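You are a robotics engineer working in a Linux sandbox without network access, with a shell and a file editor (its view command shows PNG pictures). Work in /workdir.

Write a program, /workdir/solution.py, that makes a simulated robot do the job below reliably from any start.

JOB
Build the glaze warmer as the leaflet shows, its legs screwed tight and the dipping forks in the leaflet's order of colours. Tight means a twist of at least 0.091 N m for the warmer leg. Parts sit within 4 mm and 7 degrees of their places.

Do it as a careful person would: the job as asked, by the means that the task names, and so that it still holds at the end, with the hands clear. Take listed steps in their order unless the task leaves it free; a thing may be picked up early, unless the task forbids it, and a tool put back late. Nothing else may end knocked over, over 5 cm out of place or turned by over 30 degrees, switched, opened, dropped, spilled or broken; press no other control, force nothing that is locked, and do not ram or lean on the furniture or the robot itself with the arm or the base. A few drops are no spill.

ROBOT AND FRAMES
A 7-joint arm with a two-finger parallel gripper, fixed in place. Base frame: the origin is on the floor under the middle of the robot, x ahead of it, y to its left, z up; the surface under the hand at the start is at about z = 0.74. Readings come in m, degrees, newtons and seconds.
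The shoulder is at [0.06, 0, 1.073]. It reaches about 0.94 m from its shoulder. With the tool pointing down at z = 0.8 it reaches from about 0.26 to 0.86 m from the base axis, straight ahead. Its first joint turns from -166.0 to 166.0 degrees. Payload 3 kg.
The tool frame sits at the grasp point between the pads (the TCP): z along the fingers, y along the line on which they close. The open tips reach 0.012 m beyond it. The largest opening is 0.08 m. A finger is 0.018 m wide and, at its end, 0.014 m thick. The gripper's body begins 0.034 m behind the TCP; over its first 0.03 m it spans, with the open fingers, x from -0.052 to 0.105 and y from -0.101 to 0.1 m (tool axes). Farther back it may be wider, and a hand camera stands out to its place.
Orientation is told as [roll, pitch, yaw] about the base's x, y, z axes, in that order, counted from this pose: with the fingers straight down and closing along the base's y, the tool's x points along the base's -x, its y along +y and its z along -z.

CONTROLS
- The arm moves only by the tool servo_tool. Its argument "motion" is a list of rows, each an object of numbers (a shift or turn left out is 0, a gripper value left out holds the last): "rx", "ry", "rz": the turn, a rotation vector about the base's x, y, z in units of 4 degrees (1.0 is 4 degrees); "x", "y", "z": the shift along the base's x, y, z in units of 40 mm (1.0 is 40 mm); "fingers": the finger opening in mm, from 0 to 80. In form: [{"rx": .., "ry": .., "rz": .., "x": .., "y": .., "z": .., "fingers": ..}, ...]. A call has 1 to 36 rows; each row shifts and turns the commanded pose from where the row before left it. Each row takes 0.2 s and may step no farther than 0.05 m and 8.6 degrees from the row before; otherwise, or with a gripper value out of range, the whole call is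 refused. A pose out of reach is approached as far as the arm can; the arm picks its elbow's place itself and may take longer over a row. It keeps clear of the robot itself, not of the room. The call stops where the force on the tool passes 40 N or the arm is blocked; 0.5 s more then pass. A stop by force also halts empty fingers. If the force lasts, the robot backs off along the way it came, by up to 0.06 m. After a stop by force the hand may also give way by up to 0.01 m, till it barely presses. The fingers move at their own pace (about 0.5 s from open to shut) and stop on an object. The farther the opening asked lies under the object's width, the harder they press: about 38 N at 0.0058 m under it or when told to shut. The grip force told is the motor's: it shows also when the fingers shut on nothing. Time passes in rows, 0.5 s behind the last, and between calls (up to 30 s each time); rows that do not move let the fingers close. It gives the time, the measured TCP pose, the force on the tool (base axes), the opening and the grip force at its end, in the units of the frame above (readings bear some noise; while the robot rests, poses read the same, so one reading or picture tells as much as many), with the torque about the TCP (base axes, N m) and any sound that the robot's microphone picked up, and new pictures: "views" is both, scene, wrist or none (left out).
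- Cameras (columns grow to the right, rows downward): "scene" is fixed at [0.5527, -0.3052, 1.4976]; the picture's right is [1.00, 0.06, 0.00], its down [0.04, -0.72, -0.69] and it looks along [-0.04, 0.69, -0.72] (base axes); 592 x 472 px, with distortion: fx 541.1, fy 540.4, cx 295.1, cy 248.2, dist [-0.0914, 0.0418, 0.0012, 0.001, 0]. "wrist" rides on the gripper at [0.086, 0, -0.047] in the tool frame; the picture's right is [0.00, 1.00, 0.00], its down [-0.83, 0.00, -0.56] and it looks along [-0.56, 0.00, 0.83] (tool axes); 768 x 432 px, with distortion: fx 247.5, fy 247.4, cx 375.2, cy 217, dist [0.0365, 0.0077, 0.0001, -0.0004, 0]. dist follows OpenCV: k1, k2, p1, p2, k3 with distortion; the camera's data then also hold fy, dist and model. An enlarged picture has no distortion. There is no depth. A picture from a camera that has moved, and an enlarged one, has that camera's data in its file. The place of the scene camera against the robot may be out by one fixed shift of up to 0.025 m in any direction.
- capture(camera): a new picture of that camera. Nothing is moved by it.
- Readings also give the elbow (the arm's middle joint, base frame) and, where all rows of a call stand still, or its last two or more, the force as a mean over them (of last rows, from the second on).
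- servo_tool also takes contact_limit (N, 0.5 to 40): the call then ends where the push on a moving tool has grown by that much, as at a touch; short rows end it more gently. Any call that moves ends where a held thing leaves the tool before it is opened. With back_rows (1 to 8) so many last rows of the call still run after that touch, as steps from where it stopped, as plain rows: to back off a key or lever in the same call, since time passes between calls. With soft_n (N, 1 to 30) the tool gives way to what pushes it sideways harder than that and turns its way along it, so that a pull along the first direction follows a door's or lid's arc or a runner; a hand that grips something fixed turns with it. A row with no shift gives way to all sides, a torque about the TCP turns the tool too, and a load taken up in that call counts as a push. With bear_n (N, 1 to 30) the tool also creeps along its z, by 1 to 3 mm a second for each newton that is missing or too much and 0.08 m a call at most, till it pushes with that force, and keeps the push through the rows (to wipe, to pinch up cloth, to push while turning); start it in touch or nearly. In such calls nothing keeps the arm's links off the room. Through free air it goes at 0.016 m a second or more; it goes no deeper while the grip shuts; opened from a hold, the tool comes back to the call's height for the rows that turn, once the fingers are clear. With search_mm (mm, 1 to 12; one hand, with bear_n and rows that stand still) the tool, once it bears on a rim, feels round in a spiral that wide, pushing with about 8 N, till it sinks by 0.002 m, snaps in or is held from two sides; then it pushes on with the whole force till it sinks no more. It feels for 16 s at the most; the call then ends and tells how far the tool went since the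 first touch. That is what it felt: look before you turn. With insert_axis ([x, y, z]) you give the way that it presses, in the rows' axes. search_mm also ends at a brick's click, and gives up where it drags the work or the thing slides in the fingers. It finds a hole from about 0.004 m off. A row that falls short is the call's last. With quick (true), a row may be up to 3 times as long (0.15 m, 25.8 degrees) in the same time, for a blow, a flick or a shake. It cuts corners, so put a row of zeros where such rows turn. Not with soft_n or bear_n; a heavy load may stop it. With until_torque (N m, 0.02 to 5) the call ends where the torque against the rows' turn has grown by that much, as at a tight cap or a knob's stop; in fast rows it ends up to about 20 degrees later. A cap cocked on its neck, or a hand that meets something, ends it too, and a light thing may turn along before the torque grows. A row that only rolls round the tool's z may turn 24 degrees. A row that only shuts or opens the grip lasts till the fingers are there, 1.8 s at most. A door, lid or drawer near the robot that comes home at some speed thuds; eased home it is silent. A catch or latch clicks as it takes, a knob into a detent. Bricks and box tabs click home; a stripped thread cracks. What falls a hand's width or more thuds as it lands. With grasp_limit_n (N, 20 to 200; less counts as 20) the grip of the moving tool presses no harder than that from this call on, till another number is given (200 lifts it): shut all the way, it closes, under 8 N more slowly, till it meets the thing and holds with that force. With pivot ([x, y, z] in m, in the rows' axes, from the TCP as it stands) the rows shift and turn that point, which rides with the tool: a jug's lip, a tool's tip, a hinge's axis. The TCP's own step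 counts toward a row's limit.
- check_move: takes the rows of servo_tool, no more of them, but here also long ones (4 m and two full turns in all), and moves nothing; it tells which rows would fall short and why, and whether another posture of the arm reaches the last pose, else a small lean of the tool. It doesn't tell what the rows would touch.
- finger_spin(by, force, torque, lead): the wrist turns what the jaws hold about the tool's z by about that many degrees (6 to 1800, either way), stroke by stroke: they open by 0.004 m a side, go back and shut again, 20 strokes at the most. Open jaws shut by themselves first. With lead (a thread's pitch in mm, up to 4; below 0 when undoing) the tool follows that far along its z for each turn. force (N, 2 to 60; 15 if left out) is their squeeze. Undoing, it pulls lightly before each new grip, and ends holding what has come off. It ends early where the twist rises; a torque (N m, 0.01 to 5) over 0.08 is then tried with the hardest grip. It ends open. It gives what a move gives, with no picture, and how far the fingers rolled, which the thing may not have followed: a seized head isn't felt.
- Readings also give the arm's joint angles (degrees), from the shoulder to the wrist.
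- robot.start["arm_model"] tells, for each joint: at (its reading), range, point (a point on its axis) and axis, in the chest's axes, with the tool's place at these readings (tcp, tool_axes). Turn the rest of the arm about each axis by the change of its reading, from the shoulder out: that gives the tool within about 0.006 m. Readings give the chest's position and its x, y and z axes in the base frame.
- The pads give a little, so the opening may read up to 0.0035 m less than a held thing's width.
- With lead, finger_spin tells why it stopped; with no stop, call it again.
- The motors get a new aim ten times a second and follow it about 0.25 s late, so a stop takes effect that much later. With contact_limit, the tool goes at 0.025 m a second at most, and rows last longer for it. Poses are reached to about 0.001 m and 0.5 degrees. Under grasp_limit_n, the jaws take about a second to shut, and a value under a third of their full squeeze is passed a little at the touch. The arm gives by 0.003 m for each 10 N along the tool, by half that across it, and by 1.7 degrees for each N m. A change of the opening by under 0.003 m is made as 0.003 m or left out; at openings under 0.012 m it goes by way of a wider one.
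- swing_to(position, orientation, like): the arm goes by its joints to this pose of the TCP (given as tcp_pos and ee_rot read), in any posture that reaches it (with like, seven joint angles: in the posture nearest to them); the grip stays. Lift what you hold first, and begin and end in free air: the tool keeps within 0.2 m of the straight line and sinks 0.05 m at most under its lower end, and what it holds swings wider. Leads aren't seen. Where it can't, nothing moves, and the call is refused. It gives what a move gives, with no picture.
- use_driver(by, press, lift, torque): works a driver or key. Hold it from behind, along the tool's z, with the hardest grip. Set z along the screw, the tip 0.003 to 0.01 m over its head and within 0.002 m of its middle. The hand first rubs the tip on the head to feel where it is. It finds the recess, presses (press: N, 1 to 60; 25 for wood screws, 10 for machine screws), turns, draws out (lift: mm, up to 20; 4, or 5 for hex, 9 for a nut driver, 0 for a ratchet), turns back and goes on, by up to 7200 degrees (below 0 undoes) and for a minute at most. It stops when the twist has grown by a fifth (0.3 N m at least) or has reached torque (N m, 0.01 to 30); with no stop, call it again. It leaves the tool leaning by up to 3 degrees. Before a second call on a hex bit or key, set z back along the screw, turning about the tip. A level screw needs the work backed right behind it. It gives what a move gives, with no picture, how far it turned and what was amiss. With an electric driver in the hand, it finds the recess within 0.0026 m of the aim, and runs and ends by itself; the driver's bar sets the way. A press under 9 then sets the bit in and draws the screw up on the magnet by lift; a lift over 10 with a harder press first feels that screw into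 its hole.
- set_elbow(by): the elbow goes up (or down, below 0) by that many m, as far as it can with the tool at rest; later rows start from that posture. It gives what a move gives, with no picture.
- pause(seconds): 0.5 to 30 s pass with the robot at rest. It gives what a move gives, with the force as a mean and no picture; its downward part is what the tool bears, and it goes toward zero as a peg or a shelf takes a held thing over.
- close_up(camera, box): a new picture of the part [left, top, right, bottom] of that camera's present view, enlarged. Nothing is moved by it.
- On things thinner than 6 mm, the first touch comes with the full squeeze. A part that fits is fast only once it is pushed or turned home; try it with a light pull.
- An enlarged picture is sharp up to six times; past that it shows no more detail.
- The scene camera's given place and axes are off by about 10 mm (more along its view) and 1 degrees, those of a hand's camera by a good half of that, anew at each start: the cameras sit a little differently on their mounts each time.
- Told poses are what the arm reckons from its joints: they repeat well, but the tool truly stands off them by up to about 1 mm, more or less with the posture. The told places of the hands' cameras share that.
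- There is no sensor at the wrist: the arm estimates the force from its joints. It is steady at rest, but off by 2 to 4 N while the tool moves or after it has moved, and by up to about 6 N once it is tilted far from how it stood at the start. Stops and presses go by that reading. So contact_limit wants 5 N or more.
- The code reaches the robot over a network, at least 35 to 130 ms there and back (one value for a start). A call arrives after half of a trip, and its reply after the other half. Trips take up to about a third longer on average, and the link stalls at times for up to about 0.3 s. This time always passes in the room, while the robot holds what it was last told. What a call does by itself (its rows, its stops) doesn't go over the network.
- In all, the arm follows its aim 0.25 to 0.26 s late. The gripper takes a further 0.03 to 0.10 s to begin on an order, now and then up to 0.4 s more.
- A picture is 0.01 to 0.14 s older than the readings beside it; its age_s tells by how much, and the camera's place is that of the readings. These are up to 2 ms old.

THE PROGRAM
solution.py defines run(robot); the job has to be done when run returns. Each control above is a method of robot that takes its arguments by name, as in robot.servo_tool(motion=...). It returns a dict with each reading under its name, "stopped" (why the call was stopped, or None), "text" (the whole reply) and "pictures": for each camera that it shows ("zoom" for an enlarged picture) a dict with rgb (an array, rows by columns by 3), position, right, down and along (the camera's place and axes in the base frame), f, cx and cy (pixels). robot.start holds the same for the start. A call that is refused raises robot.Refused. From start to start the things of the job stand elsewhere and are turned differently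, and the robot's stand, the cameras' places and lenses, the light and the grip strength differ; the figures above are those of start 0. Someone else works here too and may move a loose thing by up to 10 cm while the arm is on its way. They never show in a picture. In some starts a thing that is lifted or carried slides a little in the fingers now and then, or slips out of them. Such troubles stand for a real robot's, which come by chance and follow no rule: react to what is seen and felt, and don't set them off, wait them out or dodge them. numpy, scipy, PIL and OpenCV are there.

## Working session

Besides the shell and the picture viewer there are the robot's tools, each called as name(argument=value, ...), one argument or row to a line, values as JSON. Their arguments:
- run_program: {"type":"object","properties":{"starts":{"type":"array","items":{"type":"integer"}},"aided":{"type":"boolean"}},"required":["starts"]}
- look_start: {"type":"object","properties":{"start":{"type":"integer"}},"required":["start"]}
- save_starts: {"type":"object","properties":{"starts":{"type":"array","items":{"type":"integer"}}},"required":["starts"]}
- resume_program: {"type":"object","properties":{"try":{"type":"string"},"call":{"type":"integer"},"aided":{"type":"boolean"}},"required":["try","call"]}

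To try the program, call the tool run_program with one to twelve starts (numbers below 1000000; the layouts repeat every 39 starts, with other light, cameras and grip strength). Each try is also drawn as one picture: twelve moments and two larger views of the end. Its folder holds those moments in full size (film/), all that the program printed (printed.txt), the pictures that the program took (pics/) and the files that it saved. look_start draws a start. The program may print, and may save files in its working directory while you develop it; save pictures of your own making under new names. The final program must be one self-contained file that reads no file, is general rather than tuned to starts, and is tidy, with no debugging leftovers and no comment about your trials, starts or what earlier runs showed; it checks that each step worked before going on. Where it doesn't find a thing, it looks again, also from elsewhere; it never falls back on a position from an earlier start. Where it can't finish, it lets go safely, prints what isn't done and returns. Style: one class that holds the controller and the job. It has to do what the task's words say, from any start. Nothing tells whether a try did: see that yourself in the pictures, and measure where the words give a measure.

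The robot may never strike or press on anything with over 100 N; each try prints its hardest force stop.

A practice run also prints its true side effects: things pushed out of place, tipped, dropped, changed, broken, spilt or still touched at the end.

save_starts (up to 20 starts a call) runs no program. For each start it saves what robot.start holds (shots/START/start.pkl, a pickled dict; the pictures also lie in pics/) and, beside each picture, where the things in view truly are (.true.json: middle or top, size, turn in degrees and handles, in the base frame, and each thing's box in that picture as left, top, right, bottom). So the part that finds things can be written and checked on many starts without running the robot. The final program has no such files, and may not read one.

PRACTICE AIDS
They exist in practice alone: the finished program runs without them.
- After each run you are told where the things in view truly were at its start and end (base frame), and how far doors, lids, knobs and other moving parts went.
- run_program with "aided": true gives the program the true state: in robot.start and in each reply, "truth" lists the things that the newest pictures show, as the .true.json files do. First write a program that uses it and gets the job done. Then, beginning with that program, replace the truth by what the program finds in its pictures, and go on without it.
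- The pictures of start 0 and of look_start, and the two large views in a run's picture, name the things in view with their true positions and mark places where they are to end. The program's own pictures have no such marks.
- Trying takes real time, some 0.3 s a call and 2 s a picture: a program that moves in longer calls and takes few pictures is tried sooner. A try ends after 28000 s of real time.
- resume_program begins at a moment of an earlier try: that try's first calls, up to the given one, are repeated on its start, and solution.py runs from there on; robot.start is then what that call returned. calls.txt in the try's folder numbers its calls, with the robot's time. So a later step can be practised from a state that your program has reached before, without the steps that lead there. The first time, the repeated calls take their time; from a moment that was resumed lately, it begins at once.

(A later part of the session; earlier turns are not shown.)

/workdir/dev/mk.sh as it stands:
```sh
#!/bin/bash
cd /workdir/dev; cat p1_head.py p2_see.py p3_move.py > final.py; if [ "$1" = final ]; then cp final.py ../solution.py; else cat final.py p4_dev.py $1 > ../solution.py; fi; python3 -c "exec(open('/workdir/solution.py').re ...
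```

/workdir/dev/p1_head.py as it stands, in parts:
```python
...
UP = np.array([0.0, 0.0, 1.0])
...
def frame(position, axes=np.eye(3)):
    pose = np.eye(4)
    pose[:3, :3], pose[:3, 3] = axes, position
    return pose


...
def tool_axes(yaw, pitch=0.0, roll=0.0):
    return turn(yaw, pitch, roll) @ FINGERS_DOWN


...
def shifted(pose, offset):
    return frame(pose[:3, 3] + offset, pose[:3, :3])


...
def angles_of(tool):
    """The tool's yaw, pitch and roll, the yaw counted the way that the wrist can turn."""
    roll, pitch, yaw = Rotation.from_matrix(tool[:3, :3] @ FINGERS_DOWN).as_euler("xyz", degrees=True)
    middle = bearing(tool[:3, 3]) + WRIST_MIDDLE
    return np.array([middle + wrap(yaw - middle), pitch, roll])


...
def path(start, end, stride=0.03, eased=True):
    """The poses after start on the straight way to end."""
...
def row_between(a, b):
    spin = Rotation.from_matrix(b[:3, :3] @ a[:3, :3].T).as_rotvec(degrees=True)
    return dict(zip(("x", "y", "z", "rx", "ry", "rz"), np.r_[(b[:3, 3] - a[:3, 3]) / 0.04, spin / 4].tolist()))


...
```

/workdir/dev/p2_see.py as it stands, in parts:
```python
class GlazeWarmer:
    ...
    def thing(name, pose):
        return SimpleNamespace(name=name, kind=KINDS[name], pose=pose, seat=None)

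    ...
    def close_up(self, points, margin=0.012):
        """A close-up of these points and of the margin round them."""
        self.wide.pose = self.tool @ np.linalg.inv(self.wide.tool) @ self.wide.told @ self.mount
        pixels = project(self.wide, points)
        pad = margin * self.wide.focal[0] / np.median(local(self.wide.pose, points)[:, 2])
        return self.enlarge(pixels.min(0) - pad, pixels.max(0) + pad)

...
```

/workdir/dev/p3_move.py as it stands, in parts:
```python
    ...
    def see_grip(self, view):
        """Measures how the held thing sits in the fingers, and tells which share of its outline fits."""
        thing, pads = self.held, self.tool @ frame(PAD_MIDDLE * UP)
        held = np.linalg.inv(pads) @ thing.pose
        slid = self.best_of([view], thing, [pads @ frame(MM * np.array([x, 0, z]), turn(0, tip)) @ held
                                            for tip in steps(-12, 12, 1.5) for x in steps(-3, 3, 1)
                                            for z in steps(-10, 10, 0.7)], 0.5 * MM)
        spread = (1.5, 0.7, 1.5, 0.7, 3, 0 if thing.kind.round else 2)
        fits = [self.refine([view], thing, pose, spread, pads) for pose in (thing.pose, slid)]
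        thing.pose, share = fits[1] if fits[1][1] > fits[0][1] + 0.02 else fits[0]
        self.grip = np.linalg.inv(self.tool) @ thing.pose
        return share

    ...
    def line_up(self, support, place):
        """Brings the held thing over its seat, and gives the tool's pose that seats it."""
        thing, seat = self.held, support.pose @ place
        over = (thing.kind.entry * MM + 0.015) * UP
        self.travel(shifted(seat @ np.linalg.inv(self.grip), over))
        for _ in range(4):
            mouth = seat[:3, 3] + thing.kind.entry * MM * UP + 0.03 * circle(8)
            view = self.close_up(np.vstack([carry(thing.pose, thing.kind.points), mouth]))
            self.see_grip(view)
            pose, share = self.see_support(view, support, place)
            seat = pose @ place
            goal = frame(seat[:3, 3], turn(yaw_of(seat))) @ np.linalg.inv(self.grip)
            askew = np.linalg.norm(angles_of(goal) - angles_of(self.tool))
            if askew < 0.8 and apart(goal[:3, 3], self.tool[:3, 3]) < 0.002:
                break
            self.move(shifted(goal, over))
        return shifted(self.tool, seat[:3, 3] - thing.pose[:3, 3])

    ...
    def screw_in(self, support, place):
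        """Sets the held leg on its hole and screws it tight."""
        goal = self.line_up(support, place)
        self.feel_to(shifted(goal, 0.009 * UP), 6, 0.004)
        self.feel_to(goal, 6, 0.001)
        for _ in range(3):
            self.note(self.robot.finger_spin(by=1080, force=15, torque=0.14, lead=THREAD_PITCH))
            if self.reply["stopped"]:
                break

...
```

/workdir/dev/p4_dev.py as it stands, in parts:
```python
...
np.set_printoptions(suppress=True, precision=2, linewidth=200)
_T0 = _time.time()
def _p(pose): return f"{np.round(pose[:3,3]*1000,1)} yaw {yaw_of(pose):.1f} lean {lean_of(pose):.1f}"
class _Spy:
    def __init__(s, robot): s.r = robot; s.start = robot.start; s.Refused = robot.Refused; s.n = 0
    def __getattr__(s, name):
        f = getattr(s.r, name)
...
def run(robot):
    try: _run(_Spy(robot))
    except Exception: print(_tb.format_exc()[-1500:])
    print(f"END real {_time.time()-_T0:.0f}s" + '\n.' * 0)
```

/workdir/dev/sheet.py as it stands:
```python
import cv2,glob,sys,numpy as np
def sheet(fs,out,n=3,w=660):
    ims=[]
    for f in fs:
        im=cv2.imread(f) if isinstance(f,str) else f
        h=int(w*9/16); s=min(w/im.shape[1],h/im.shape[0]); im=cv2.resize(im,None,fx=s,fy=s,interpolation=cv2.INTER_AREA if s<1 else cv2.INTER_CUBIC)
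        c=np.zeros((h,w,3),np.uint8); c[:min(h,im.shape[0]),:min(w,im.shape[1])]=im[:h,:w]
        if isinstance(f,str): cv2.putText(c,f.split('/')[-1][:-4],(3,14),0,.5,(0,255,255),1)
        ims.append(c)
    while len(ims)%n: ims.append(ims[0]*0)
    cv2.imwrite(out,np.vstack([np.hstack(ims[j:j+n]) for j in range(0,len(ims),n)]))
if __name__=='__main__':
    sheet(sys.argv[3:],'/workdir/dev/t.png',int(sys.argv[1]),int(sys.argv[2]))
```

run_program(
  starts=[0],
)

```text
start 0: the program ran to its end; ended at 162 s after 43 calls; force stops 0; side effects: none; picture: runs/009_start0/film.png
truly, at the start (base frame, m): warmer base middle [0.499, 0.315, 0.758], turned -45.0 degrees; candle holder middle [0.382, 0.467, 0.759], turned -45.0 degrees; tealight middle [0.247, 0.596, 0.758], turned 162.0 degrees; wind screen middle [0.304, 0.683, 0.766], turned 21.0 degrees; top plate middle [0.419, 0.593, 0.766], turned -45.0 degrees; glaze pot middle [0.795, 0.229, 0.775], turned -35.0 degrees; glaze pot lid middle [0.651, 0.349, 0.765], turned 73.0 degrees; dip cup middle [0.652, 0.195, 0.767], turned -74.0 degrees; dip cup middle [0.746, 0.124, 0.767], turned -45.0 degrees; blue dipping fork middle [0.666, 0.069, 0.811], turned -45.0 degrees; green dipping fork middle [0.603, 0.133, 0.811], turned -45.0 degrees; yellow dipping fork middle [0.698, 0.037, 0.811], turned -45.0 degrees; pink dipping fork middle [0.635, 0.101, 0.811], turned -45.0 degrees; warmer leg middle [0.221, 0.514, 0.798], turned -45.0 degrees; warmer leg middle [0.253, 0.483, 0.798], turned -45.0 degrees; warmer leg middle [0.285, 0.451, 0.798], turned -45.0 degrees
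truly, at the end (base frame, m): warmer base middle [0.498, 0.314, 0.758], turned -45.0 degrees; candle holder middle [0.382, 0.467, 0.759], turned -45.0 degrees; tealight middle [0.247, 0.596, 0.758], turned 162.0 degrees; wind screen middle [0.304, 0.683, 0.766], turned 21.0 degrees; top plate middle [0.419, 0.593, 0.766], turned -45.0 degrees; glaze pot middle [0.795, 0.229, 0.775], turned -35.0 degrees; glaze pot lid middle [0.651, 0.349, 0.765], turned 73.0 degrees; dip cup middle [0.652, 0.195, 0.767], turned -73.0 degrees; dip cup middle [0.746, 0.124, 0.767], turned -45.0 degrees; blue dipping fork middle [0.666, 0.069, 0.811], turned -45.0 degrees; green dipping fork middle [0.603, 0.133, 0.811], turned -45.0 degrees; yellow dipping fork middle [0.698, 0.037, 0.811], turned -45.0 degrees; pink dipping fork middle [0.635, 0.101, 0.811], turned -45.0 degrees; warmer leg middle [0.221, 0.514, 0.798], turned -45.0 degrees; warmer leg middle [0.253, 0.483, 0.798], turned -45.0 degrees; warmer leg middle [0.285, 0.451, 0.798], turned -45.0 degrees
ool 9 {'contact_limit': 8} -> [315.6 417.7 821.4] [-0.2, -0.2, 89.9] F[0.4, 1.2, -1.0] T[-0.23, -0.14, 0.05] w25.7
   #31 t70 servo_tool 1 {} -> [315.5 417.9 821.4] [-0.3, -0.2, 89.9] F[0.7, 1.4, -0.9] T[-0.26, -0.16, 0.06] w15.2
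   #32 t72 servo_tool 4 {} -> [315.1 417.5 833.6] [-0.2, -0.2, 89.8] F[1.0, 1.1, -1.6] T[-0.23, 0.05, 0.05] w15.2
  took True grip [-0.12 -0.   61.31]
   #33 t75 servo_tool 11 {} -> [398.  352.8 842.5] [-0.4, -0.1, 45.0] F[0.0, 1.4, -1.7] T[-0.42, -0.05, 0.01] w15.2
   #34 close_up {'camera': 'wrist', 'box': [162, 138, 605, 387]}
  grip share 1.00 [ 0.39 -0.26 61.54] axis [-0.63  0.84]
  support base share 1.00 shift [0.36 0.22 0.34] dyaw -0.01; held-seat [ 0.01 -0.31 20.63] lean 1.35
   #35 t76 servo_tool 1 {} -> [398.7 351.5 842.9] [0.9, -0.7, 45.1] F[0.4, 1.8, -2.2] T[-0.42, -0.1, -0.2] w15.2
   #36 close_up {'camera': 'wrist', 'box': [162, 138, 603, 386]}
  grip share 1.00 [-0.21 -0.43 61.39] axis [-0.66  0.75]
  support base share 1.00 shift [0.59 0.33 0.33] dyaw -0.06; held-seat [ 0.5   0.03 21.21] lean 0.15
  goal [398.2  351.47 821.69]
   #37 t78 servo_tool 4 {'contact_limit': 6} -> [398.7 351.2 830.5] [0.9, -0.7, 45.0] F[0.4, -0.1, -0.5] T[-0.07, -0.15, -0.01] w15.2
   #38 t80 servo_tool 9 {'contact_limit': 6} -> [398.  351.2 824.6] [0.8, -0.6, 45.0] F[1.2, -0.6, -0.7] T[-0.25, -0.14, 0.14] w15.2 STOP stopped in row 7: the force on the tool changed by as much as was asked; the commanded pose now lies on the row's line, as far along as the tool got
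   #39 t140 finger_spin 0 {'by': 1080, 'force': 15, 'torque': 0.14, 'lead': 1.0} -> [398.4 351.2 823.4] [-0.3, 1.7, -96.4] F[-0.6, 0.4, -1.2] T[-0.03, -0.16, -0.03] w25.3
      TEXT mean force: [-0.92, 0.31, -0.68] | fingers rolled: 1040.0 | strokes: 7
   #40 t160 finger_spin 0 {'by': 1080, 'force': 15, 'torque': 0.14, 'lead': 1.0} -> [398.1 351.2 823.2] [0.4, -1.1, 51.6] F[0.2, 0.5, -0.5] T[-0.31, -0.07, 0.13] w25.3 STOP the twist at the wrist rose to the torque asked for
      TEXT mean force: [0.2, 0.42, -0.57] | fingers rolled: 21.0 | strokes: 2 | stopped: the twist at the wrist rose to the torque asked for
   #41 t161 servo_tool 1 {} -> [398.1 351.2 823.2] [0.4, -1.1, 51.6] F[0.4, 0.5, -0.5] T[-0.31, -0.04, 0.14] w22.2
   #42 t162 servo_tool 2 {} -> [398.  351.2 878.8] [0.4, -1.1, 51.6] F[1.7, 1.0, -1.5] T[-0.16, -0.1, 0.09] w22.2
   #43 close_up {'camera': 'wrist', 'box': [279, 153, 490, 272]}
  CONFIRM leg share 0.98 off [-0.45 -0.62 -0.11] lean 0.4 dyaw 0.0
END real 88s
```

```bash
cd /workdir; head -50 runs/009_start0/printed.txt | cut -c1-260; ls runs/009_start0; python3 dev/sheet.py 2 768 runs/009_start0/o*.jpg $(ls runs/009_start0/pics/*zoom.png | tail -1)  $(ls runs/009_start0/pics/*zoom.png | tail -4 | head -1); tail -8 runs/009_start0/calls.txt | cut -c1-200
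```

```text
   #1 t3 servo_tool 12 {} -> [ 463.4  292.8 1010.9] [0.1, 15.0, 44.9] F[-0.2, 0.5, 0.5] T[-0.17, -0.1, 0.02] w80.1
   #2 capture {'camera': 'wrist'}
   #3 t4 servo_tool 2 {} -> [ 462.1  285.8 1010.1] [0.1, 15.0, 45.4] F[0.7, 1.1, -0.3] T[-0.2, 0.04, 0.08] w80.1
   #4 close_up {'camera': 'wrist', 'box': [254, 146, 495, 281]}
   #5 t6 servo_tool 6 {} -> [510.2 334.4 961. ] [0.0, 29.9, 45.4] F[0.5, -0.3, 0.7] T[-0.13, -0.02, -0.02] w80.1
   #6 close_up {'camera': 'wrist', 'box': [232, 135, 518, 296]}
   #7 t8 servo_tool 1 {} -> [510.5 334.6 978.4] [0.1, 29.8, 45.5] F[0.5, -0.2, 0.7] T[0.01, 0.08, -0.06] w80.1
   #8 t12 servo_tool 18 {} -> [450.7 337.7 978.8] [-0.3, 9.9, -34.7] F[0.6, 0.9, 0.2] T[-0.06, 0.03, 0.07] w80.1
   #9 close_up {'camera': 'wrist', 'box': [163, 68, 614, 322]}
   #10 t20 servo_tool 36 {} -> [525.7 286.1 979. ] [0.2, 10.5, 145.1] F[-0.5, 0.3, 0.0] T[-0.23, -0.12, 0.1] w80.1
   #11 t21 servo_tool 1 {} -> [525.6 286.1 978.9] [0.2, 10.5, 145.0] F[-0.4, 0.5, 0.0] T[-0.24, -0.1, 0.1] w80.1
   #12 close_up {'camera': 'wrist', 'box': [162, 71, 611, 323]}
   #13 t26 servo_tool 24 {} -> [454.1 277.7 897.1] [-0.1, -5.3, 45.2] F[0.0, 0.6, -0.8] T[-0.18, -0.03, 0.03] w80.1
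   #14 close_up {'camera': 'wrist', 'box': [166, 84, 586, 321]}
CAL True mount [-4.    5.31 -3.71] [-0.25 -0.27  0.06] base [458.7 352.2 766. ] yaw -45.0 lean 0.0 slate [111.7 114.4 119.3]
   #15 t30 servo_tool 4 {} -> [ 453.6  277.  1005.7] [-0.1, -5.3, 45.2] F[0.3, 1.9, -1.3] T[-0.27, -0.01, -0.01] w80.1
   #16 t32 servo_tool 5 {} -> [ 497.9  313.7 1006.4] [0.2, -24.9, 45.3] F[-0.1, 0.6, -1.6] T[-0.2, -0.14, 0.12] w80.1
   #17 capture {'camera': 'wrist'}
   #18 close_up {'camera': 'wrist', 'box': [404, 191, 564, 281]}
   #19 close_up {'camera': 'wrist', 'box': [305, 167, 465, 257]}
ORDER ['blue', 'green', 'yellow', 'pink'] [628.8 584.  740. ] yaw -55.1 lean 58.0
   #20 t34 servo_tool 1 {} -> [ 498.   313.4 1025.5] [0.1, -24.9, 45.3] F[-0.8, 0.7, -2.1] T[-0.14, -0.08, 0.06] w80.1
   #21 t36 servo_tool 11 {} -> [ 291.4  503.6 1025.3] [-0.2, -0.2, 44.9] F[1.5, 0.6, 1.6] T[-0.11, 0.16, -0.02] w80.1
   #22 close_up {'camera': 'wrist', 'box': [115, 5, 635, 297]}
   #23 t39 servo_tool 11 {} -> [ 490.4  304.9 1025.4] [0.0, 0.2, 45.2] F[0.8, 0.8, -0.8] T[-0.27, 0.01, 0.11] w80.1
   #24 close_up {'camera': 'wrist', 'box': [115, 5, 635, 297]}
   #25 t42 servo_tool 11 {} -> [ 687.6  107.7 1025.2] [0.0, 0.2, 45.2] F[-0.4, 1.1, -0.6] T[-0.23, -0.02, 0.05] w80.1
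   #26 close_up {'camera': 'wrist', 'box': [115, 5, 635, 297]}
SURVEY base [459. 352.]; leaflet [629. 584.]; blue fork [665.  67.]; green fork [601. 132.]; yellow fork [698.  35.]; pink fork [633.  99.]; leg [285. 449.]; leg [253. 481.]; leg [221. 513.]; leg [317. 417.]; pot [816. 214.]; cup [651. 193.]; cup [745. 122.]; 
FIT leg real 35s
  plan leg pick [90.  0.  0.] put [45.04  0.    0.  ]
  take leg at [316.6 417.4 759.7] yaw 0.0 lean 0.0
   #27 t66 servo_tool 22 {} -> [316.1 417.5 876.6] [-0.2, -0.1, 89.6] F[-0.5, 0.5, 0.0] T[-0.1, -0.09, 0.04] w25.7
   #28 close_up {'camera': 'wrist', 'box': [278, 156, 488, 274]}
  settle leg share 1.00 shift [-0.69  0.81  0.42]
   #29 t67 servo_tool 1 {} -> [316.6 418.7 857.7] [0.3, -0.2, 90.4] F[-1.0, 0.5, 0.2] T[-0.31, -0.15, 0.12] w25.7
   #30 t69 servo_tool 9 {'contact_limit': 8} -> [315.6 417.7 821.4] [-0.2, -0.2, 89.9] F[0.4, 1.2, -1.0] T[-0.23, -0.14, 0.05] w25.7
   #31 t70 servo_tool 1 {} -> [315.5 417.9 821.4] [-0.3, -0.2, 89.9] F[0.7, 1.4, -0.9] T[-0.26, -0.16, 0.06] w15.2
   #32 t72 servo_tool 4 {} -> [315.1 417.5 833.6] [-0.2, -0.2, 89.8] F[1.0, 1.1, -1.6] T[-0.23, 0.05, 0.05] w15.2
  took True grip [-0.12 -0.   61.31]
   #33 t75 servo_tool 11 {} -> [398.  352.8 842.5] [-0.4, -0.1, 45.0] F[0.0, 1.4, -1.7] T[-0.42, -0.05, 0.01] w15.2
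   #34 close_up {'camera': 'wrist', 'box': [162, 138, 605, 387]}
  grip share 1.00 [ 0.39 -0.26 61.54] axis [-0.63  0.84]
  support base share 1.00 shift [0.36 0.22 0.34] dyaw -0.01; held-seat [ 0.01 -0.31 20.63] lean 1.35
   #35 t76 servo_tool 1 {} -> [398.7 351.5 842.9] [0.9, -0.7, 45.1] F[0.4, 1.8, -2.2] T[-0.42, -0.1, -0.2] w15.2
   #36 close_up {'camera': 'wrist', 'box': [162, 138, 603, 386]}
  grip share 1.00 [-0.21 -0.43 61.39] axis [-0.66  0.75]
  support base share 1.00 shift [0.59 0.33 0.33] dyaw -0.06; held-seat [ 0.5   0.03 21.21] lean 0.15
  goal [398.2  351.47 821.69]
   #37 t78 servo_tool 4 {'contact_limit': 6} -> [398.7 351.2 830.5] [0.9, -0.7, 45.0] F[0.4, -0.1, -0.5] T[-0.07, -0.15, -0.01] w15.2
calls.txt
film
film.png
o034_leg.jpg
o036_leg.jpg
pics
printed.txt
solution.py
36 76.2 s close_up
37 77.9 s servo_tool
38 80.0 s servo_tool
39 139.9 s finger_spin
40 159.6 s finger_spin
41 160.9 s servo_tool
42 161.9 s servo_tool
43 162.0 s close_up
```

View /workdir/dev/t.png

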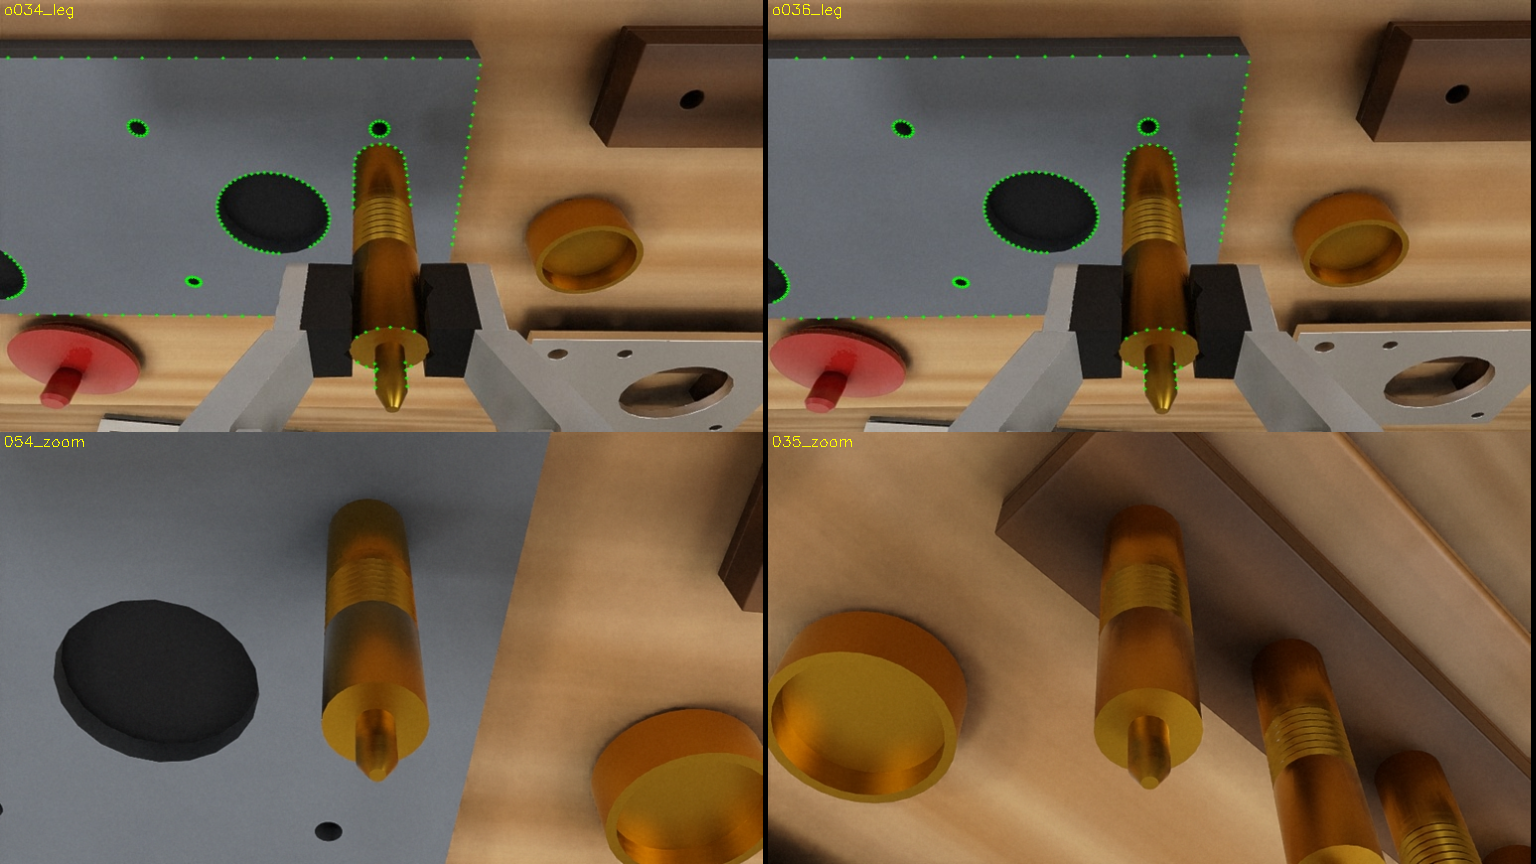

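```bash
cd /workdir/dev; python3 - <<'E'
s=open('p4_dev.py').read()
s=s.replace("_T0 = _time.time()\n","""_T0 = _time.time()
_out = print
def print(*a):
    with open('log.txt', 'a') as f: _out(*a, file=f)
""")
s=s.replace("""    except Exception: print(_tb.format_exc()[-1500:])
""","""    except Exception as e: print(_tb.format_exc()[-1500:]); _out('EXC', repr(e))
""")
open('p4_dev.py','w').write(s)
s=open('p3_move.py').read()
s=s.replace("""        spread = (1.5, 0.7, 1.5, 0.7, 3, 0 if thing.kind.round else 2)
""","""        spread = (1.5, 1.0, 1.5, 0.3, 0.3 if thing.name == "leg" else 3, 0 if thing.kind.round else 2)
""")
s=s.replace("""            askew = np.linalg.norm""","""            if thing.name == "leg":
                goal = frame(goal[:3, 3], tool_axes(angles_of(goal)[0]))
                goal = shifted(goal, seat[:3, 3] - (goal @ self.grip)[:3, 3])
            askew = np.linalg.norm""")
s=s.replace("by=1080, force=15","by=1260, force=15")
open('p3_move.py','w').write(s)
E
./mk.sh
```

```text
1137 ../solution.py
```

run_program(
  starts=[0],
)

```text
start 0: the program ran to its end; ended at 582 s after 158 calls; force stops 0; side effects: none; picture: runs/010_start0/film.png
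truly, at the start (base frame, m): warmer base middle [0.499, 0.315, 0.758], turned -45.0 degrees; candle holder middle [0.382, 0.467, 0.759], turned -45.0 degrees; tealight middle [0.247, 0.596, 0.758], turned 162.0 degrees; wind screen middle [0.304, 0.683, 0.766], turned 21.0 degrees; top plate middle [0.419, 0.593, 0.766], turned -45.0 degrees; glaze pot middle [0.795, 0.229, 0.775], turned -35.0 degrees; glaze pot lid middle [0.651, 0.349, 0.765], turned 73.0 degrees; dip cup middle [0.652, 0.195, 0.767], turned -74.0 degrees; dip cup middle [0.746, 0.124, 0.767], turned -45.0 degrees; blue dipping fork middle [0.666, 0.069, 0.811], turned -45.0 degrees; green dipping fork middle [0.603, 0.133, 0.811], turned -45.0 degrees; yellow dipping fork middle [0.698, 0.037, 0.811], turned -45.0 degrees; pink dipping fork middle [0.635, 0.101, 0.811], turned -45.0 degrees; warmer leg middle [0.221, 0.514, 0.798], turned -45.0 degrees; warmer leg middle [0.253, 0.483, 0.798], turned -45.0 degrees; warmer leg middle [0.285, 0.451, 0.798], turned -45.0 degrees
truly, at the end (base frame, m): warmer base middle [0.496, 0.314, 0.758], turned -45.0 degrees; candle holder middle [0.36, 0.485, 0.759], turned -105.0 degrees; tealight middle [0.247, 0.596, 0.758], turned 162.0 degrees; wind screen middle [0.304, 0.683, 0.766], turned 21.0 degrees; top plate middle [0.419, 0.592, 0.766], turned -45.0 degrees; glaze pot middle [0.795, 0.229, 0.775], turned -35.0 degrees; glaze pot lid middle [0.651, 0.349, 0.765], turned 73.0 degrees; dip cup middle [0.652, 0.195, 0.767], turned -73.0 degrees; dip cup middle [0.746, 0.124, 0.767], turned -45.0 degrees; blue dipping fork middle [0.667, 0.069, 0.811], turned -45.0 degrees; green dipping fork middle [0.603, 0.132, 0.811], turned -45.0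 degrees; yellow dipping fork middle [0.698, 0.037, 0.811], turned -45.0 degrees; pink dipping fork middle [0.635, 0.101, 0.811], turned -45.0 degrees; warmer leg middle [0.518, 0.353, 0.799], turned -79.0 degrees; warmer leg middle [0.457, 0.292, 0.799], turned -99.0 degrees; warmer leg middle [0.456, 0.414, 0.799], turned -89.0 degrees
EXC RuntimeError('the holder is not in its place')
```

```bash
cd /workdir; grep -v '^   #.*close_up' runs/010_start0/log.txt | sed -n '/FIT leg/,$p' | cut -c1-220 | grep -v '#.* {} ->' | tail -95
```

```text
  goal [457.63 291.09 821.68]
   #64 t270 servo_tool 4 {'contact_limit': 6} -> [456.8 289.9 830.4] [0.0, 0.0, 35.1] F[0.9, -0.5, -0.5] T[0.13, 0.14, 0.09] w15.2
   #65 t272 servo_tool 9 {'contact_limit': 6} -> [457.2 290.5 824.9] [0.1, 0.1, 35.2] F[-0.1, -0.7, -0.9] T[-0.12, 0.11, 0.06] w15.2 STOP stopped in row 7: the force on the tool changed by as much as was asked; the comma
   #66 t333 finger_spin 0 {'by': 1260, 'force': 15, 'torque': 0.14, 'lead': 1.0} -> [458.1 291.5 823.3] [-0.4, -0.4, -105.8] F[0.9, 0.8, -1.0] T[-0.08, 0.0, 0.09] w25.3
      TEXT mean force: [0.87, 0.55, -0.88] | fingers rolled: 1040.0 | strokes: 7
   #67 t353 finger_spin 0 {'by': 1260, 'force': 15, 'torque': 0.14, 'lead': 1.0} -> [457.8 291.1 823.5] [0.3, 0.2, 96.7] F[2.4, 2.1, -0.3] T[-0.1, 0.29, 0.01] w25.3 STOP the twist at the wrist rose to the torque asked fo
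      TEXT mean force: [2.36, 2.02, -0.39] | fingers rolled: 31.0 | strokes: 2 | stopped: the twist at the wrist rose to the torque asked for
  CONFIRM leg share 0.98 off [-2.18 -0.6  -0.56] lean 0.2 dyaw 0.0
FIT leg real 208s
  plan leg pick [70.  0.  0.] put [34.96  0.    0.  ]
  take leg at [221.  513.1 758.6] yaw 0.0 lean 0.0
  settle leg share 0.98 shift [-0.03  0.48  0.38]
   #74 t361 servo_tool 9 {'contact_limit': 8} -> [220.8 513.3 821.8] [-0.2, -0.1, 70.1] F[-0.3, -0.3, -0.1] T[0.02, 0.12, 0.1] w26.4
  took True grip [-0.43 -0.   63.  ]
  grip share 1.00 [ 0.31 -0.35 62.95] axis [-0.16  0.9 ]
  support base share 0.98 shift [-2.66 -1.07 -0.34] dyaw 0.13; held-seat [ 2.61 -0.14 22.29] lean 1.01
  grip share 1.00 [ 0.31 -0.67 62.86] axis [-0.23  0.94]
  support base share 0.98 shift [-2.42 -1.16 -0.29] dyaw 0.12; held-seat [ 0.36 -0.46 20.44] lean 1.09
  goal [517.14 351.86 821.96]
   #81 t371 servo_tool 3 {'contact_limit': 6} -> [517.  352.3 830.7] [-0.1, 0.1, 35.0] F[1.9, 1.2, -0.7] T[-0.09, 0.14, 0.11] w15.4
   #82 t373 servo_tool 9 {'contact_limit': 6} -> [517.4 351.8 825.3] [-0.1, 0.1, 35.0] F[2.1, 0.6, -0.6] T[-0.15, 0.16, 0.14] w15.2 STOP stopped in row 7: the force on the tool changed by as much as was asked; the comman
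   #83 t447 finger_spin 0 {'by': 1260, 'force': 15, 'torque': 0.14, 'lead': 1.0} -> [518.1 352.5 825.6] [0.0, -0.4, 86.4] F[1.0, 0.2, -1.8] T[-0.18, 0.14, 0.08] w25.3 STOP the twist at the wrist rose to the torque asked 
      TEXT mean force: [0.86, 0.03, -1.84] | fingers rolled: 1085.0 | strokes: 9 | stopped: the twist at the wrist rose to the torque asked for
  CONFIRM leg share 0.98 off [-2.37  0.26 -0.43] lean 0.2 dyaw 0.0
FIT holder real 255s
  plan holder None
!!bring_near holder from [381.8 465.  749. ] yaw 0.0 lean 0.0
  plan holder pick [120.   0.   0.] put [60.  0.  0.]
  take holder at [381.8 465.  749. ] yaw 0.0 lean 0.0
  settle holder share 0.99 shift [-0.24  0.82 -0.23]
   #90 t466 servo_tool 5 {'contact_limit': 8} -> [382.2 465.9 769.5] [0.1, -0.3, 120.1] F[0.5, 0.8, 0.2] T[0.03, 0.03, 0.18] w55.2
  took True grip [-0.08 -0.   20.83]
  grip share 0.98 [ 0.61  0.91 20.71] axis [-0.22 -0.05]
   #96 t478 servo_tool 11 {'contact_limit': 6} -> [360.9 484.4 769.6] [-0.2, -0.4, 59.8] F[-1.0, 0.2, -1.1] T[-0.21, -0.08, 0.0] w43.8 STOP stopped in row 9: the force on the tool changed by as much as was asked; the com
  plan holder None
!!bring_near holder from [359.9 484.4 749.4] yaw -60.3 lean 0.0
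  plan holder pick [59.7  0.   0. ] put [59.7  0.   0. ]
  take holder at [359.9 484.4 749.4] yaw -60.3 lean 0.0
  settle holder share 0.99 shift [-0.01 -0.34 -0.48]
   #102 t490 servo_tool 5 {'contact_limit': 8} -> [359.6 484.5 770.3] [0.2, -0.1, 59.8] F[0.3, 0.9, -0.4] T[-0.06, 0.01, 0.11] w54.8
  took True grip [ 0.23 -0.   21.49]
  grip share 0.98 [-0.25  0.29 21.17] axis [0.08 0.23]
   #108 t498 servo_tool 11 {'contact_limit': 6} -> [360.4 483.6 770.2] [0.1, -0.3, 59.7] F[-0.9, 1.1, 0.2] T[-0.28, 0.12, 0.14] w43.8 STOP stopped in row 10: the force on the tool changed by as much as was asked; the com
  plan holder None
!!bring_near holder from [360.3 484.1 749.4] yaw -60.4 lean 0.0
  plan holder pick [59.6  0.   0. ] put [59.6  0.   0. ]
  take holder at [360.3 484.1 749.4] yaw -60.4 lean 0.0
  settle holder share 1.00 shift [-0.38 -0.14 -0.54]
   #114 t511 servo_tool 5 {'contact_limit': 8} -> [360.4 484.1 769.4] [0.3, 0.4, 59.3] F[1.8, 1.5, -0.2] T[-0.26, 0.07, 0.09] w54.8
  took True grip [ 0.33 -0.   20.65]
  grip share 1.00 [-0.16  0.58 20.74] axis [0.4  0.34]
   #120 t519 servo_tool 11 {'contact_limit': 6} -> [360.2 483.5 769.7] [0.3, 0.0, 59.3] F[-1.2, 1.7, 0.3] T[-0.19, -0.12, 0.08] w43.8 STOP stopped in row 9: the force on the tool changed by as much as was asked; the comm
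  plan holder None
!!bring_near holder from [359.7 484.  749.4] yaw -60.3 lean 0.0
  plan holder pick [59.7  0.   0. ] put [59.7  0.   0. ]
  take holder at [359.7 484.  749.4] yaw -60.3 lean 0.0
  settle holder share 0.99 shift [-0.18 -0.29 -0.38]
   #126 t531 servo_tool 5 {'contact_limit': 8} -> [359.1 483.4 769.6] [0.0, 0.4, 59.8] F[0.7, 0.1, -1.1] T[-0.15, 0.05, 0.01] w54.8
  took True grip [-0.23 -0.   20.79]
  grip share 0.99 [-0.52  0.86 20.77] axis [ 0.5 -0.3]
   #132 t538 servo_tool 11 {'contact_limit': 6} -> [359.9 483.7 769.9] [-0.1, 0.3, 59.8] F[0.0, -0.4, -0.2] T[0.08, 0.03, 0.42] w43.8 STOP stopped in row 9: the force on the tool changed by as much as was asked; the comm
  plan holder None
!!bring_near holder from [359.4 484.5 749.4] yaw -60.3 lean 0.0
  plan holder pick [59.7  0.   0. ] put [59.7  0.   0. ]
  take holder at [359.4 484.5 749.4] yaw -60.3 lean 0.0
  settle holder share 0.97 shift [-0.14 -0.49 -0.3 ]
   #138 t550 servo_tool 5 {'contact_limit': 8} -> [359.  484.5 769.5] [-0.1, 0.2, 59.8] F[1.1, 0.0, -1.7] T[0.04, 0.14, 0.17] w54.8
  took True grip [ 0.18 -0.   20.2 ]
  grip share 0.98 [ 0.11  0.77 20.35] axis [-0.11 -0.02]
   #144 t558 servo_tool 11 {'contact_limit': 6} -> [360.7 483.4 769.5] [0.0, 0.0, 59.8] F[0.3, -0.2, 1.0] T[-0.16, 0.08, 0.07] w43.8 STOP stopped in row 10: the force on the tool changed by as much as was asked; the comm
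  plan holder None
!!bring_near holder from [360.  483.7 749.4] yaw -60.3 lean 0.0
  plan holder pick [59.7  0.   0. ] put [59.7  0.   0. ]
  take holder at [360.  483.7 749.4] yaw -60.3 lean 0.0
  settle holder share 0.99 shift [-0.13 -0.09 -0.4 ]
   #150 t572 servo_tool 5 {'contact_limit': 8} -> [360.2 483.7 770.4] [0.0, 0.0, 59.8] F[0.0, 0.7, -0.9] T[-0.05, 0.06, 0.03] w54.8
  took True grip [ 0.14 -0.   21.51]
  grip share 0.99 [ 0.05  0.65 21.48] axis [0.08 0.07]
   #156 t580 servo_tool 11 {'contact_limit': 6} -> [361.2 483.6 770.5] [0.0, 0.0, 59.8] F[1.2, -0.7, 0.4] T[-0.01, 0.24, 0.14] w43.8 STOP stopped in row 10: the force on the tool changed by as much as was asked; the comm
Traceback (most recent call last):
  File "solution.py", line 1135, in run
    try: _run(_Spy(robot))
         ~~~~^^^^^^^^^^^^^
  File "solution.py", line 1073, in run
    GlazeWarmer(robot).build()
    ~~~~~~~~~~~~~~~~~~~~~~~~^^
  File "solution.py", line 1059, in build
    holder = self.fit("holder", self.base, 0, 0, -RECESS)
  File "solution.py", line 1102, in g
    r = f(self, *a, **k)
  File "solution.py", line 1047, in fit
    raise RuntimeError(f"the {name} is not in its place")
RuntimeError: the holder is not in its place

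END real 350s
```

```bash
cd /workdir; cat > solution.py <<'E'
def run(robot):
    def show(tag):
        r=robot.close_up(camera='wrist',box=[200,150,560,400])
        print(tag,[(t['name'],t['centre'],t['yaw']) for t in r['truth'] if t['name'] in('warmer leg','warmer base') and t['centre'][0]>.35])
    show('start')
    for tq in (0.03,0.06,0.09,0.14,0.14,0.2,0.3,0.45,0.7):
        r=robot.finger_spin(by=150,force=15,torque=tq,lead=1.0)
        print(tq,r['clock'],r['ee_rot'],r['torque'],[l for l in r['text'].splitlines() if l.startswith(('fingers rolled','strokes','stopped','sound','heard'))])
        show(tq)
E
```

```text
(no output)
```

resume_program(
  try="runs/009_start0",
  call=39,
  aided=true,
)

```text
start 0: the program ran to its end; ended at 286 s after 19 calls; force stops 0; side effects: none; picture: runs/011_start0/film.png
truly, at the start (base frame, m): warmer base middle [0.499, 0.315, 0.758], turned -45.0 degrees; candle holder middle [0.382, 0.467, 0.759], turned -45.0 degrees; tealight middle [0.247, 0.596, 0.758], turned 162.0 degrees; wind screen middle [0.304, 0.683, 0.766], turned 21.0 degrees; top plate middle [0.419, 0.593, 0.766], turned -45.0 degrees; glaze pot middle [0.795, 0.229, 0.775], turned -35.0 degrees; glaze pot lid middle [0.651, 0.349, 0.765], turned 73.0 degrees; dip cup middle [0.652, 0.195, 0.767], turned -74.0 degrees; dip cup middle [0.746, 0.124, 0.767], turned -45.0 degrees; blue dipping fork middle [0.666, 0.069, 0.811], turned -45.0 degrees; green dipping fork middle [0.603, 0.133, 0.811], turned -45.0 degrees; yellow dipping fork middle [0.698, 0.037, 0.811], turned -45.0 degrees; pink dipping fork middle [0.635, 0.101, 0.811], turned -45.0 degrees; warmer leg middle [0.221, 0.514, 0.798], turned -45.0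 degrees; warmer leg middle [0.253, 0.483, 0.798], turned -45.0 degrees; warmer leg middle [0.285, 0.451, 0.798], turned -45.0 degrees
truly, at the end (base frame, m): warmer base middle [0.497, 0.314, 0.758], turned -44.0 degrees; candle holder middle [0.382, 0.467, 0.759], turned -45.0 degrees; top plate middle [0.419, 0.593, 0.766], turned -45.0 degrees; glaze pot middle [0.795, 0.229, 0.775], turned -35.0 degrees; glaze pot lid middle [0.651, 0.349, 0.765], turned 73.0 degrees; dip cup middle [0.652, 0.195, 0.767], turned -74.0 degrees; dip cup middle [0.746, 0.124, 0.767], turned -45.0 degrees; blue dipping fork middle [0.666, 0.069, 0.811], turned -45.0 degrees; green dipping fork middle [0.603, 0.133, 0.811], turned -45.0 degrees; yellow dipping fork middle [0.698, 0.037, 0.811], turned -45.0 degrees; pink dipping fork middle [0.635, 0.101, 0.811], turned -45.0 degrees; warmer leg middle [0.221, 0.514, 0.798], turned -45.0 degrees; warmer leg middle [0.397, 0.352, 0.799], turned -89.0 degrees; beech work board middle [0.537, 0.354, 0.745], turned -45.0 degrees; leg block middle [0.269, 0.467, 0.758], turned -45.0 degrees; fork block middle [0.651, 0.085, 0.781], turned -45.0 degrees
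start [('warmer base', [0.498, 0.314, 0.758], -45.0)]
0.03 157.9 [0.7, 0.1, 8.9] [-0.22, -0.02, -0.05] ['fingers rolled: 11.0', 'strokes: 2', 'stopped: the twist at the wrist rose to the torque asked for']
0.03 [('warmer base', [0.498, 0.314, 0.758], -45.0)]
0.06 168.8 [0.3, -0.1, 4.6] [-0.21, -0.12, 0.04] ['fingers rolled: 2.0', 'strokes: 2', 'stopped: the twist at the wrist rose to the torque asked for']
0.06 [('warmer base', [0.498, 0.314, 0.758], -45.0)]
0.09 180.3 [0.1, -0.1, -2.6] [-0.05, 0.06, 0.07] ['fingers rolled: 2.0', 'strokes: 2', 'stopped: the twist at the wrist rose to the torque asked for']
0.09 [('warmer base', [0.498, 0.314, 0.758], -45.0)]
0.14 191.2 [0.0, -0.2, -9.4] [0.02, 0.05, 0.04] ['fingers rolled: 2.0', 'strokes: 2', 'stopped: the twist at the wrist rose to the torque asked for']
0.14 [('warmer base', [0.498, 0.314, 0.758], -45.0)]
0.14 202.0 [-0.1, -0.2, -12.8] [-0.09, 0.09, -0.06] ['fingers rolled: 2.0', 'strokes: 2', 'stopped: the twist at the wrist rose to the torque asked for']
0.14 [('warmer base', [0.498, 0.314, 0.758], -45.0)]
0.2 226.3 [-0.1, -0.1, -45.8] [-0.25, -0.21, 0.03] ['fingers rolled: 150.0', 'strokes: 3']
0.2 [('warmer base', [0.498, 0.314, 0.758], -45.0)]
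0.3 242.8 [0.0, 0.0, -75.7] [-0.1, 0.15, 0.14] ['fingers rolled: 150.0', 'strokes: 2']
0.3 [('warmer base', [0.497, 0.314, 0.758], -45.0)]
0.45 271.9 [-0.1, 0.0, -45.5] [-0.1, -0.09, -0.02] ['fingers rolled: 150.0', 'strokes: 4']
0.45 [('warmer base', [0.497, 0.314, 0.758], -45.0)]
0.7 286.3 [0.0, 0.1, -75.2] [0.09, 0.02, -0.01] ['fingers rolled: 150.0', 'strokes: 2']
0.7 [('warmer base', [0.497, 0.314, 0.758], -44.0)]
```

```bash
cd /workdir; cat dev/p1_head.py > solution.py; cat >> solution.py <<'E'
def run(robot):
    np.set_printoptions(suppress=True,precision=2,linewidth=200)
    rng=np.random.default_rng(0); r=robot.start
    P=lambda r: frame(r['tcp_pos'],tool_axes(*r['ee_rot'][::-1]))
    cmd=P(r); out=open('log.txt','w')
    def go(goal,tag,stride=.03,eased=True,**k):
        nonlocal cmd
        ps=path(cmd,goal,stride,eased); r=robot.servo_tool(motion=[row_between(a,b) for a,b in zip([cmd]+ps,ps)],**k); cmd=goal; m=P(r)
        out.write(f" {tag}{(m[:3,3]-cmd[:3,3])*1000}{np.round(angles_of(m)-angles_of(cmd),1)}")
    for i in range(8):
        g=frame([.45+rng.uniform(-.1,.1),.35+rng.uniform(-.1,.1),.96],tool_axes(rng.uniform(-30,120)))
        go(g,'A'); go(g,'A0')
        g=shifted(g,[*rng.uniform(-.002,.002,2),0]); go(g,'lat'); out.write('\n   ')
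        for j in range(2): g=shifted(g,-.008*UP); go(g,'dn',.004,False,contact_limit=7)
        g=shifted(g,[.0005,0,-.003]); go(g,'x+',.0015,False,contact_limit=7);out.write('\n   ')
        g=shifted(g,[0,-.0005,-.003]); go(g,'y-',.0015,False,contact_limit=7)
        g=shifted(g,-.01*UP); go(g,'dn',.0015,False,contact_limit=7); go(g,'0')
        out.write('\n')
E
```

```text
(no output)
```

run_program(
  starts=[0],
  aided=true,
)

```text
start 0: the program ran to its end; ended at 103 s after 72 calls; force stops 0; side effects: none; picture: runs/012_start0/film.png
truly, at the start (base frame, m): warmer base middle [0.499, 0.315, 0.758], turned -45.0 degrees; candle holder middle [0.382, 0.467, 0.759], turned -45.0 degrees; tealight middle [0.247, 0.596, 0.758], turned 162.0 degrees; wind screen middle [0.304, 0.683, 0.766], turned 21.0 degrees; top plate middle [0.419, 0.593, 0.766], turned -45.0 degrees; glaze pot middle [0.795, 0.229, 0.775], turned -35.0 degrees; glaze pot lid middle [0.651, 0.349, 0.765], turned 73.0 degrees; dip cup middle [0.652, 0.195, 0.767], turned -74.0 degrees; dip cup middle [0.746, 0.124, 0.767], turned -45.0 degrees; blue dipping fork middle [0.666, 0.069, 0.811], turned -45.0 degrees; green dipping fork middle [0.603, 0.133, 0.811], turned -45.0 degrees; yellow dipping fork middle [0.698, 0.037, 0.811], turned -45.0 degrees; pink dipping fork middle [0.635, 0.101, 0.811], turned -45.0 degrees; warmer leg middle [0.221, 0.514, 0.798], turned -45.0 degrees; warmer leg middle [0.253, 0.483, 0.798], turned -45.0 degrees; warmer leg middle [0.285, 0.451, 0.798], turned -45.0 degrees
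truly, at the end (base frame, m): warmer base middle [0.499, 0.315, 0.758], turned -45.0 degrees; candle holder middle [0.382, 0.467, 0.759], turned -45.0 degrees; tealight middle [0.247, 0.596, 0.758], turned 162.0 degrees; wind screen middle [0.304, 0.683, 0.766], turned 21.0 degrees; top plate middle [0.419, 0.593, 0.766], turned -45.0 degrees; glaze pot middle [0.795, 0.229, 0.775], turned -35.0 degrees; glaze pot lid middle [0.651, 0.349, 0.765], turned 73.0 degrees; dip cup middle [0.652, 0.195, 0.767], turned -74.0 degrees; dip cup middle [0.746, 0.124, 0.767], turned -45.0 degrees; blue dipping fork middle [0.666, 0.069, 0.811], turned -45.0 degrees; green dipping fork middle [0.603, 0.133, 0.811], turned -45.0 degrees; yellow dipping fork middle [0.698, 0.037, 0.811], turned -45.0 degrees; pink dipping fork middle [0.635, 0.101, 0.811], turned -45.0 degrees; warmer leg middle [0.221, 0.514, 0.798], turned -45.0 degrees; warmer leg middle [0.253, 0.483, 0.798], turned -45.0 degrees; warmer leg middle [0.285, 0.451, 0.798], turned -45.0 degrees
```

```bash
cd /workdir; cat runs/012_start0/log.txt
```

```text
 A[-0.19 -0.76 -0.2 ][ 0.1  0.1 -0.3] A0[-0.49 -0.46  0.1 ][ 0.3  0.  -0.3] lat[0.34 0.39 0.3 ][ 0.3  0.  -0.3]
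    dn[0.14 0.09 0.2 ][ 0.3  0.1 -0.3] dn[ 0.34  0.09 -0.6 ][ 0.3  0.1 -0.3] x+[-0.16  0.19 -0.4 ][ 0.3  0.1 -0.3]
    y-[ 0.04 -0.31  0.3 ][ 0.3  0.1 -0.3] dn[ 0.64 -0.21  0.5 ][ 0.3  0.1 -0.3] 0[ 0.64 -0.21  0.6 ][ 0.3  0.1 -0.3]
 A[ 0.15 -0.43  0.2 ][-0.2 -0.1  0. ] A0[ 0.05 -0.33  0.3 ][-0.2 -0.1  0. ] lat[-0.13 -0.17  0.3 ][-0.2 -0.1  0. ]
    dn[-0.33 -0.07  0.2 ][-0.2 -0.1  0. ] dn[-0.23 -0.27  0.3 ][-0.2 -0.1  0. ] x+[-0.03 -0.07  0.3 ][-0.2 -0.1  0. ]
    y-[ 0.07 -0.57  0.6 ][-0.2 -0.1  0. ] dn[ 0.27 -0.47  0.4 ][-0.2 -0.1  0. ] 0[ 0.37 -0.47  0.7 ][-0.2 -0.1  0. ]
 A[ 0.43 -0.25  0.8 ][ 0.2 -0.3 -0.1] A0[0.33 0.05 0.6 ][ 0.2 -0.2 -0. ] lat[ 0.39 -0.17  0.3 ][ 0.2 -0.2 -0. ]
    dn[ 0.29 -0.07  0.  ][ 0.2 -0.2 -0. ] dn[ 0.69 -0.07 -0.4 ][ 0.2 -0.2 -0. ] x+[-0.01 -0.27  0.2 ][ 0.2 -0.2 -0. ]
    y-[ 0.39 -0.47 -0.1 ][ 0.2 -0.2 -0. ] dn[ 0.59 -0.77  0.4 ][ 0.2 -0.2 -0. ] 0[ 0.59 -0.67  0.5 ][ 0.2 -0.2 -0. ]
 A[ 0.17 -0.34  0.1 ][0.1 0.  0.1] A0[ 0.47 -0.34  0.4 ][0.1 0.  0.2] lat[ 1.27 -0.03  0.4 ][0.1 0.  0.2]
    dn[ 0.07 -0.53 -0.2 ][0.1 0.  0.2] dn[ 0.37 -0.23 -0.1 ][0.1 0.  0.2] x+[ 0.47 -0.13  0.1 ][0.1 0.  0.2]
    y-[ 0.67 -0.63 -0.4 ][0.1 0.  0.2] dn[ 0.57 -0.03  0.4 ][0.1 0.  0.2] 0[ 0.57 -0.03  0.6 ][0.1 0.  0.2]
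 A[ 0.64 -0.96  0.3 ][ 0.  -0.4  0. ] A0[ 0.64 -0.56  0.1 ][ 0.  -0.3  0. ] lat[ 0.75 -1.02  0.2 ][ 0.  -0.3  0. ]
    dn[ 0.45 -0.92  0.6 ][ 0.  -0.2 -0. ] dn[ 0.45 -0.82  0.4 ][ 0.  -0.2 -0. ] x+[ 0.55 -0.72 -0.1 ][ 0.  -0.3  0. ]
    y-[ 0.75 -1.12  0.2 ][ 0.  -0.3  0. ] dn[ 0.75 -1.12  0.4 ][ 0.  -0.3  0. ] 0[ 0.75 -1.12  0.4 ][ 0.  -0.3  0. ]
 A[ 1.16 -0.64  0.1 ][-0.  -0.2  0.1] A0[ 1.06 -0.74  0.2 ][-0.1 -0.3  0.1] lat[ 0.42 -1.34  0.2 ][-0.1 -0.3  0.1]
    dn[ 0.22 -1.34  0.1 ][-0.1 -0.3  0.1] dn[ 0.62 -1.14  0.3 ][-0.1 -0.3  0.1] x+[ 0.52 -1.24  0.  ][-0.1 -0.3  0.1]
    y-[ 0.82 -0.54  0.4 ][-0.1 -0.3  0.1] dn[ 0.62 -1.24  0.4 ][-0.1 -0.3  0.1] 0[ 0.62 -1.24  0.6 ][-0.1 -0.3  0.1]
 A[ 1.21 -0.78  0.  ][0.1 0.  0. ] A0[ 1.11 -0.68 -0.1 ][0.2 0.  0. ] lat[ 0.22 -0.79 -0.1 ][0.2 0.  0. ]
    dn[ 1.22 -0.29  0.5 ][0.2 0.  0. ] dn[ 1.22 -0.99  0.2 ][0.2 0.  0. ] x+[ 0.52 -0.79  0.1 ][0.2 0.  0. ]
    y-[ 0.52 -0.59  0.2 ][0.2 0.  0. ] dn[ 0.32 -0.69  0.6 ][0.2 0.  0. ] 0[ 0.32 -0.69  0.8 ][0.2 0.  0. ]
 A[ 0.15 -1.27 -0.3 ][-0.2 -0.3 -0.2] A0[ 0.25 -1.27 -0.4 ][-0.2 -0.3 -0.2] lat[ 0.22 -1.6  -0.2 ][-0.2 -0.3 -0.2]
    dn[ 0.22 -1.6  -0.2 ][-0.2 -0.2 -0.2] dn[ 0.32 -1.4  -0.6 ][-0.2 -0.2 -0.1] x+[ 0.62 -1.4  -0.1 ][-0.2 -0.3 -0.2]
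    y-[ 0.72 -1.7   0.  ][-0.2 -0.3 -0.2] dn[ 0.52 -1.8   0.  ][-0.2 -0.2 -0.2] 0[ 0.62 -1.7   0.2 ][-0.2 -0.3 -0.2]
```

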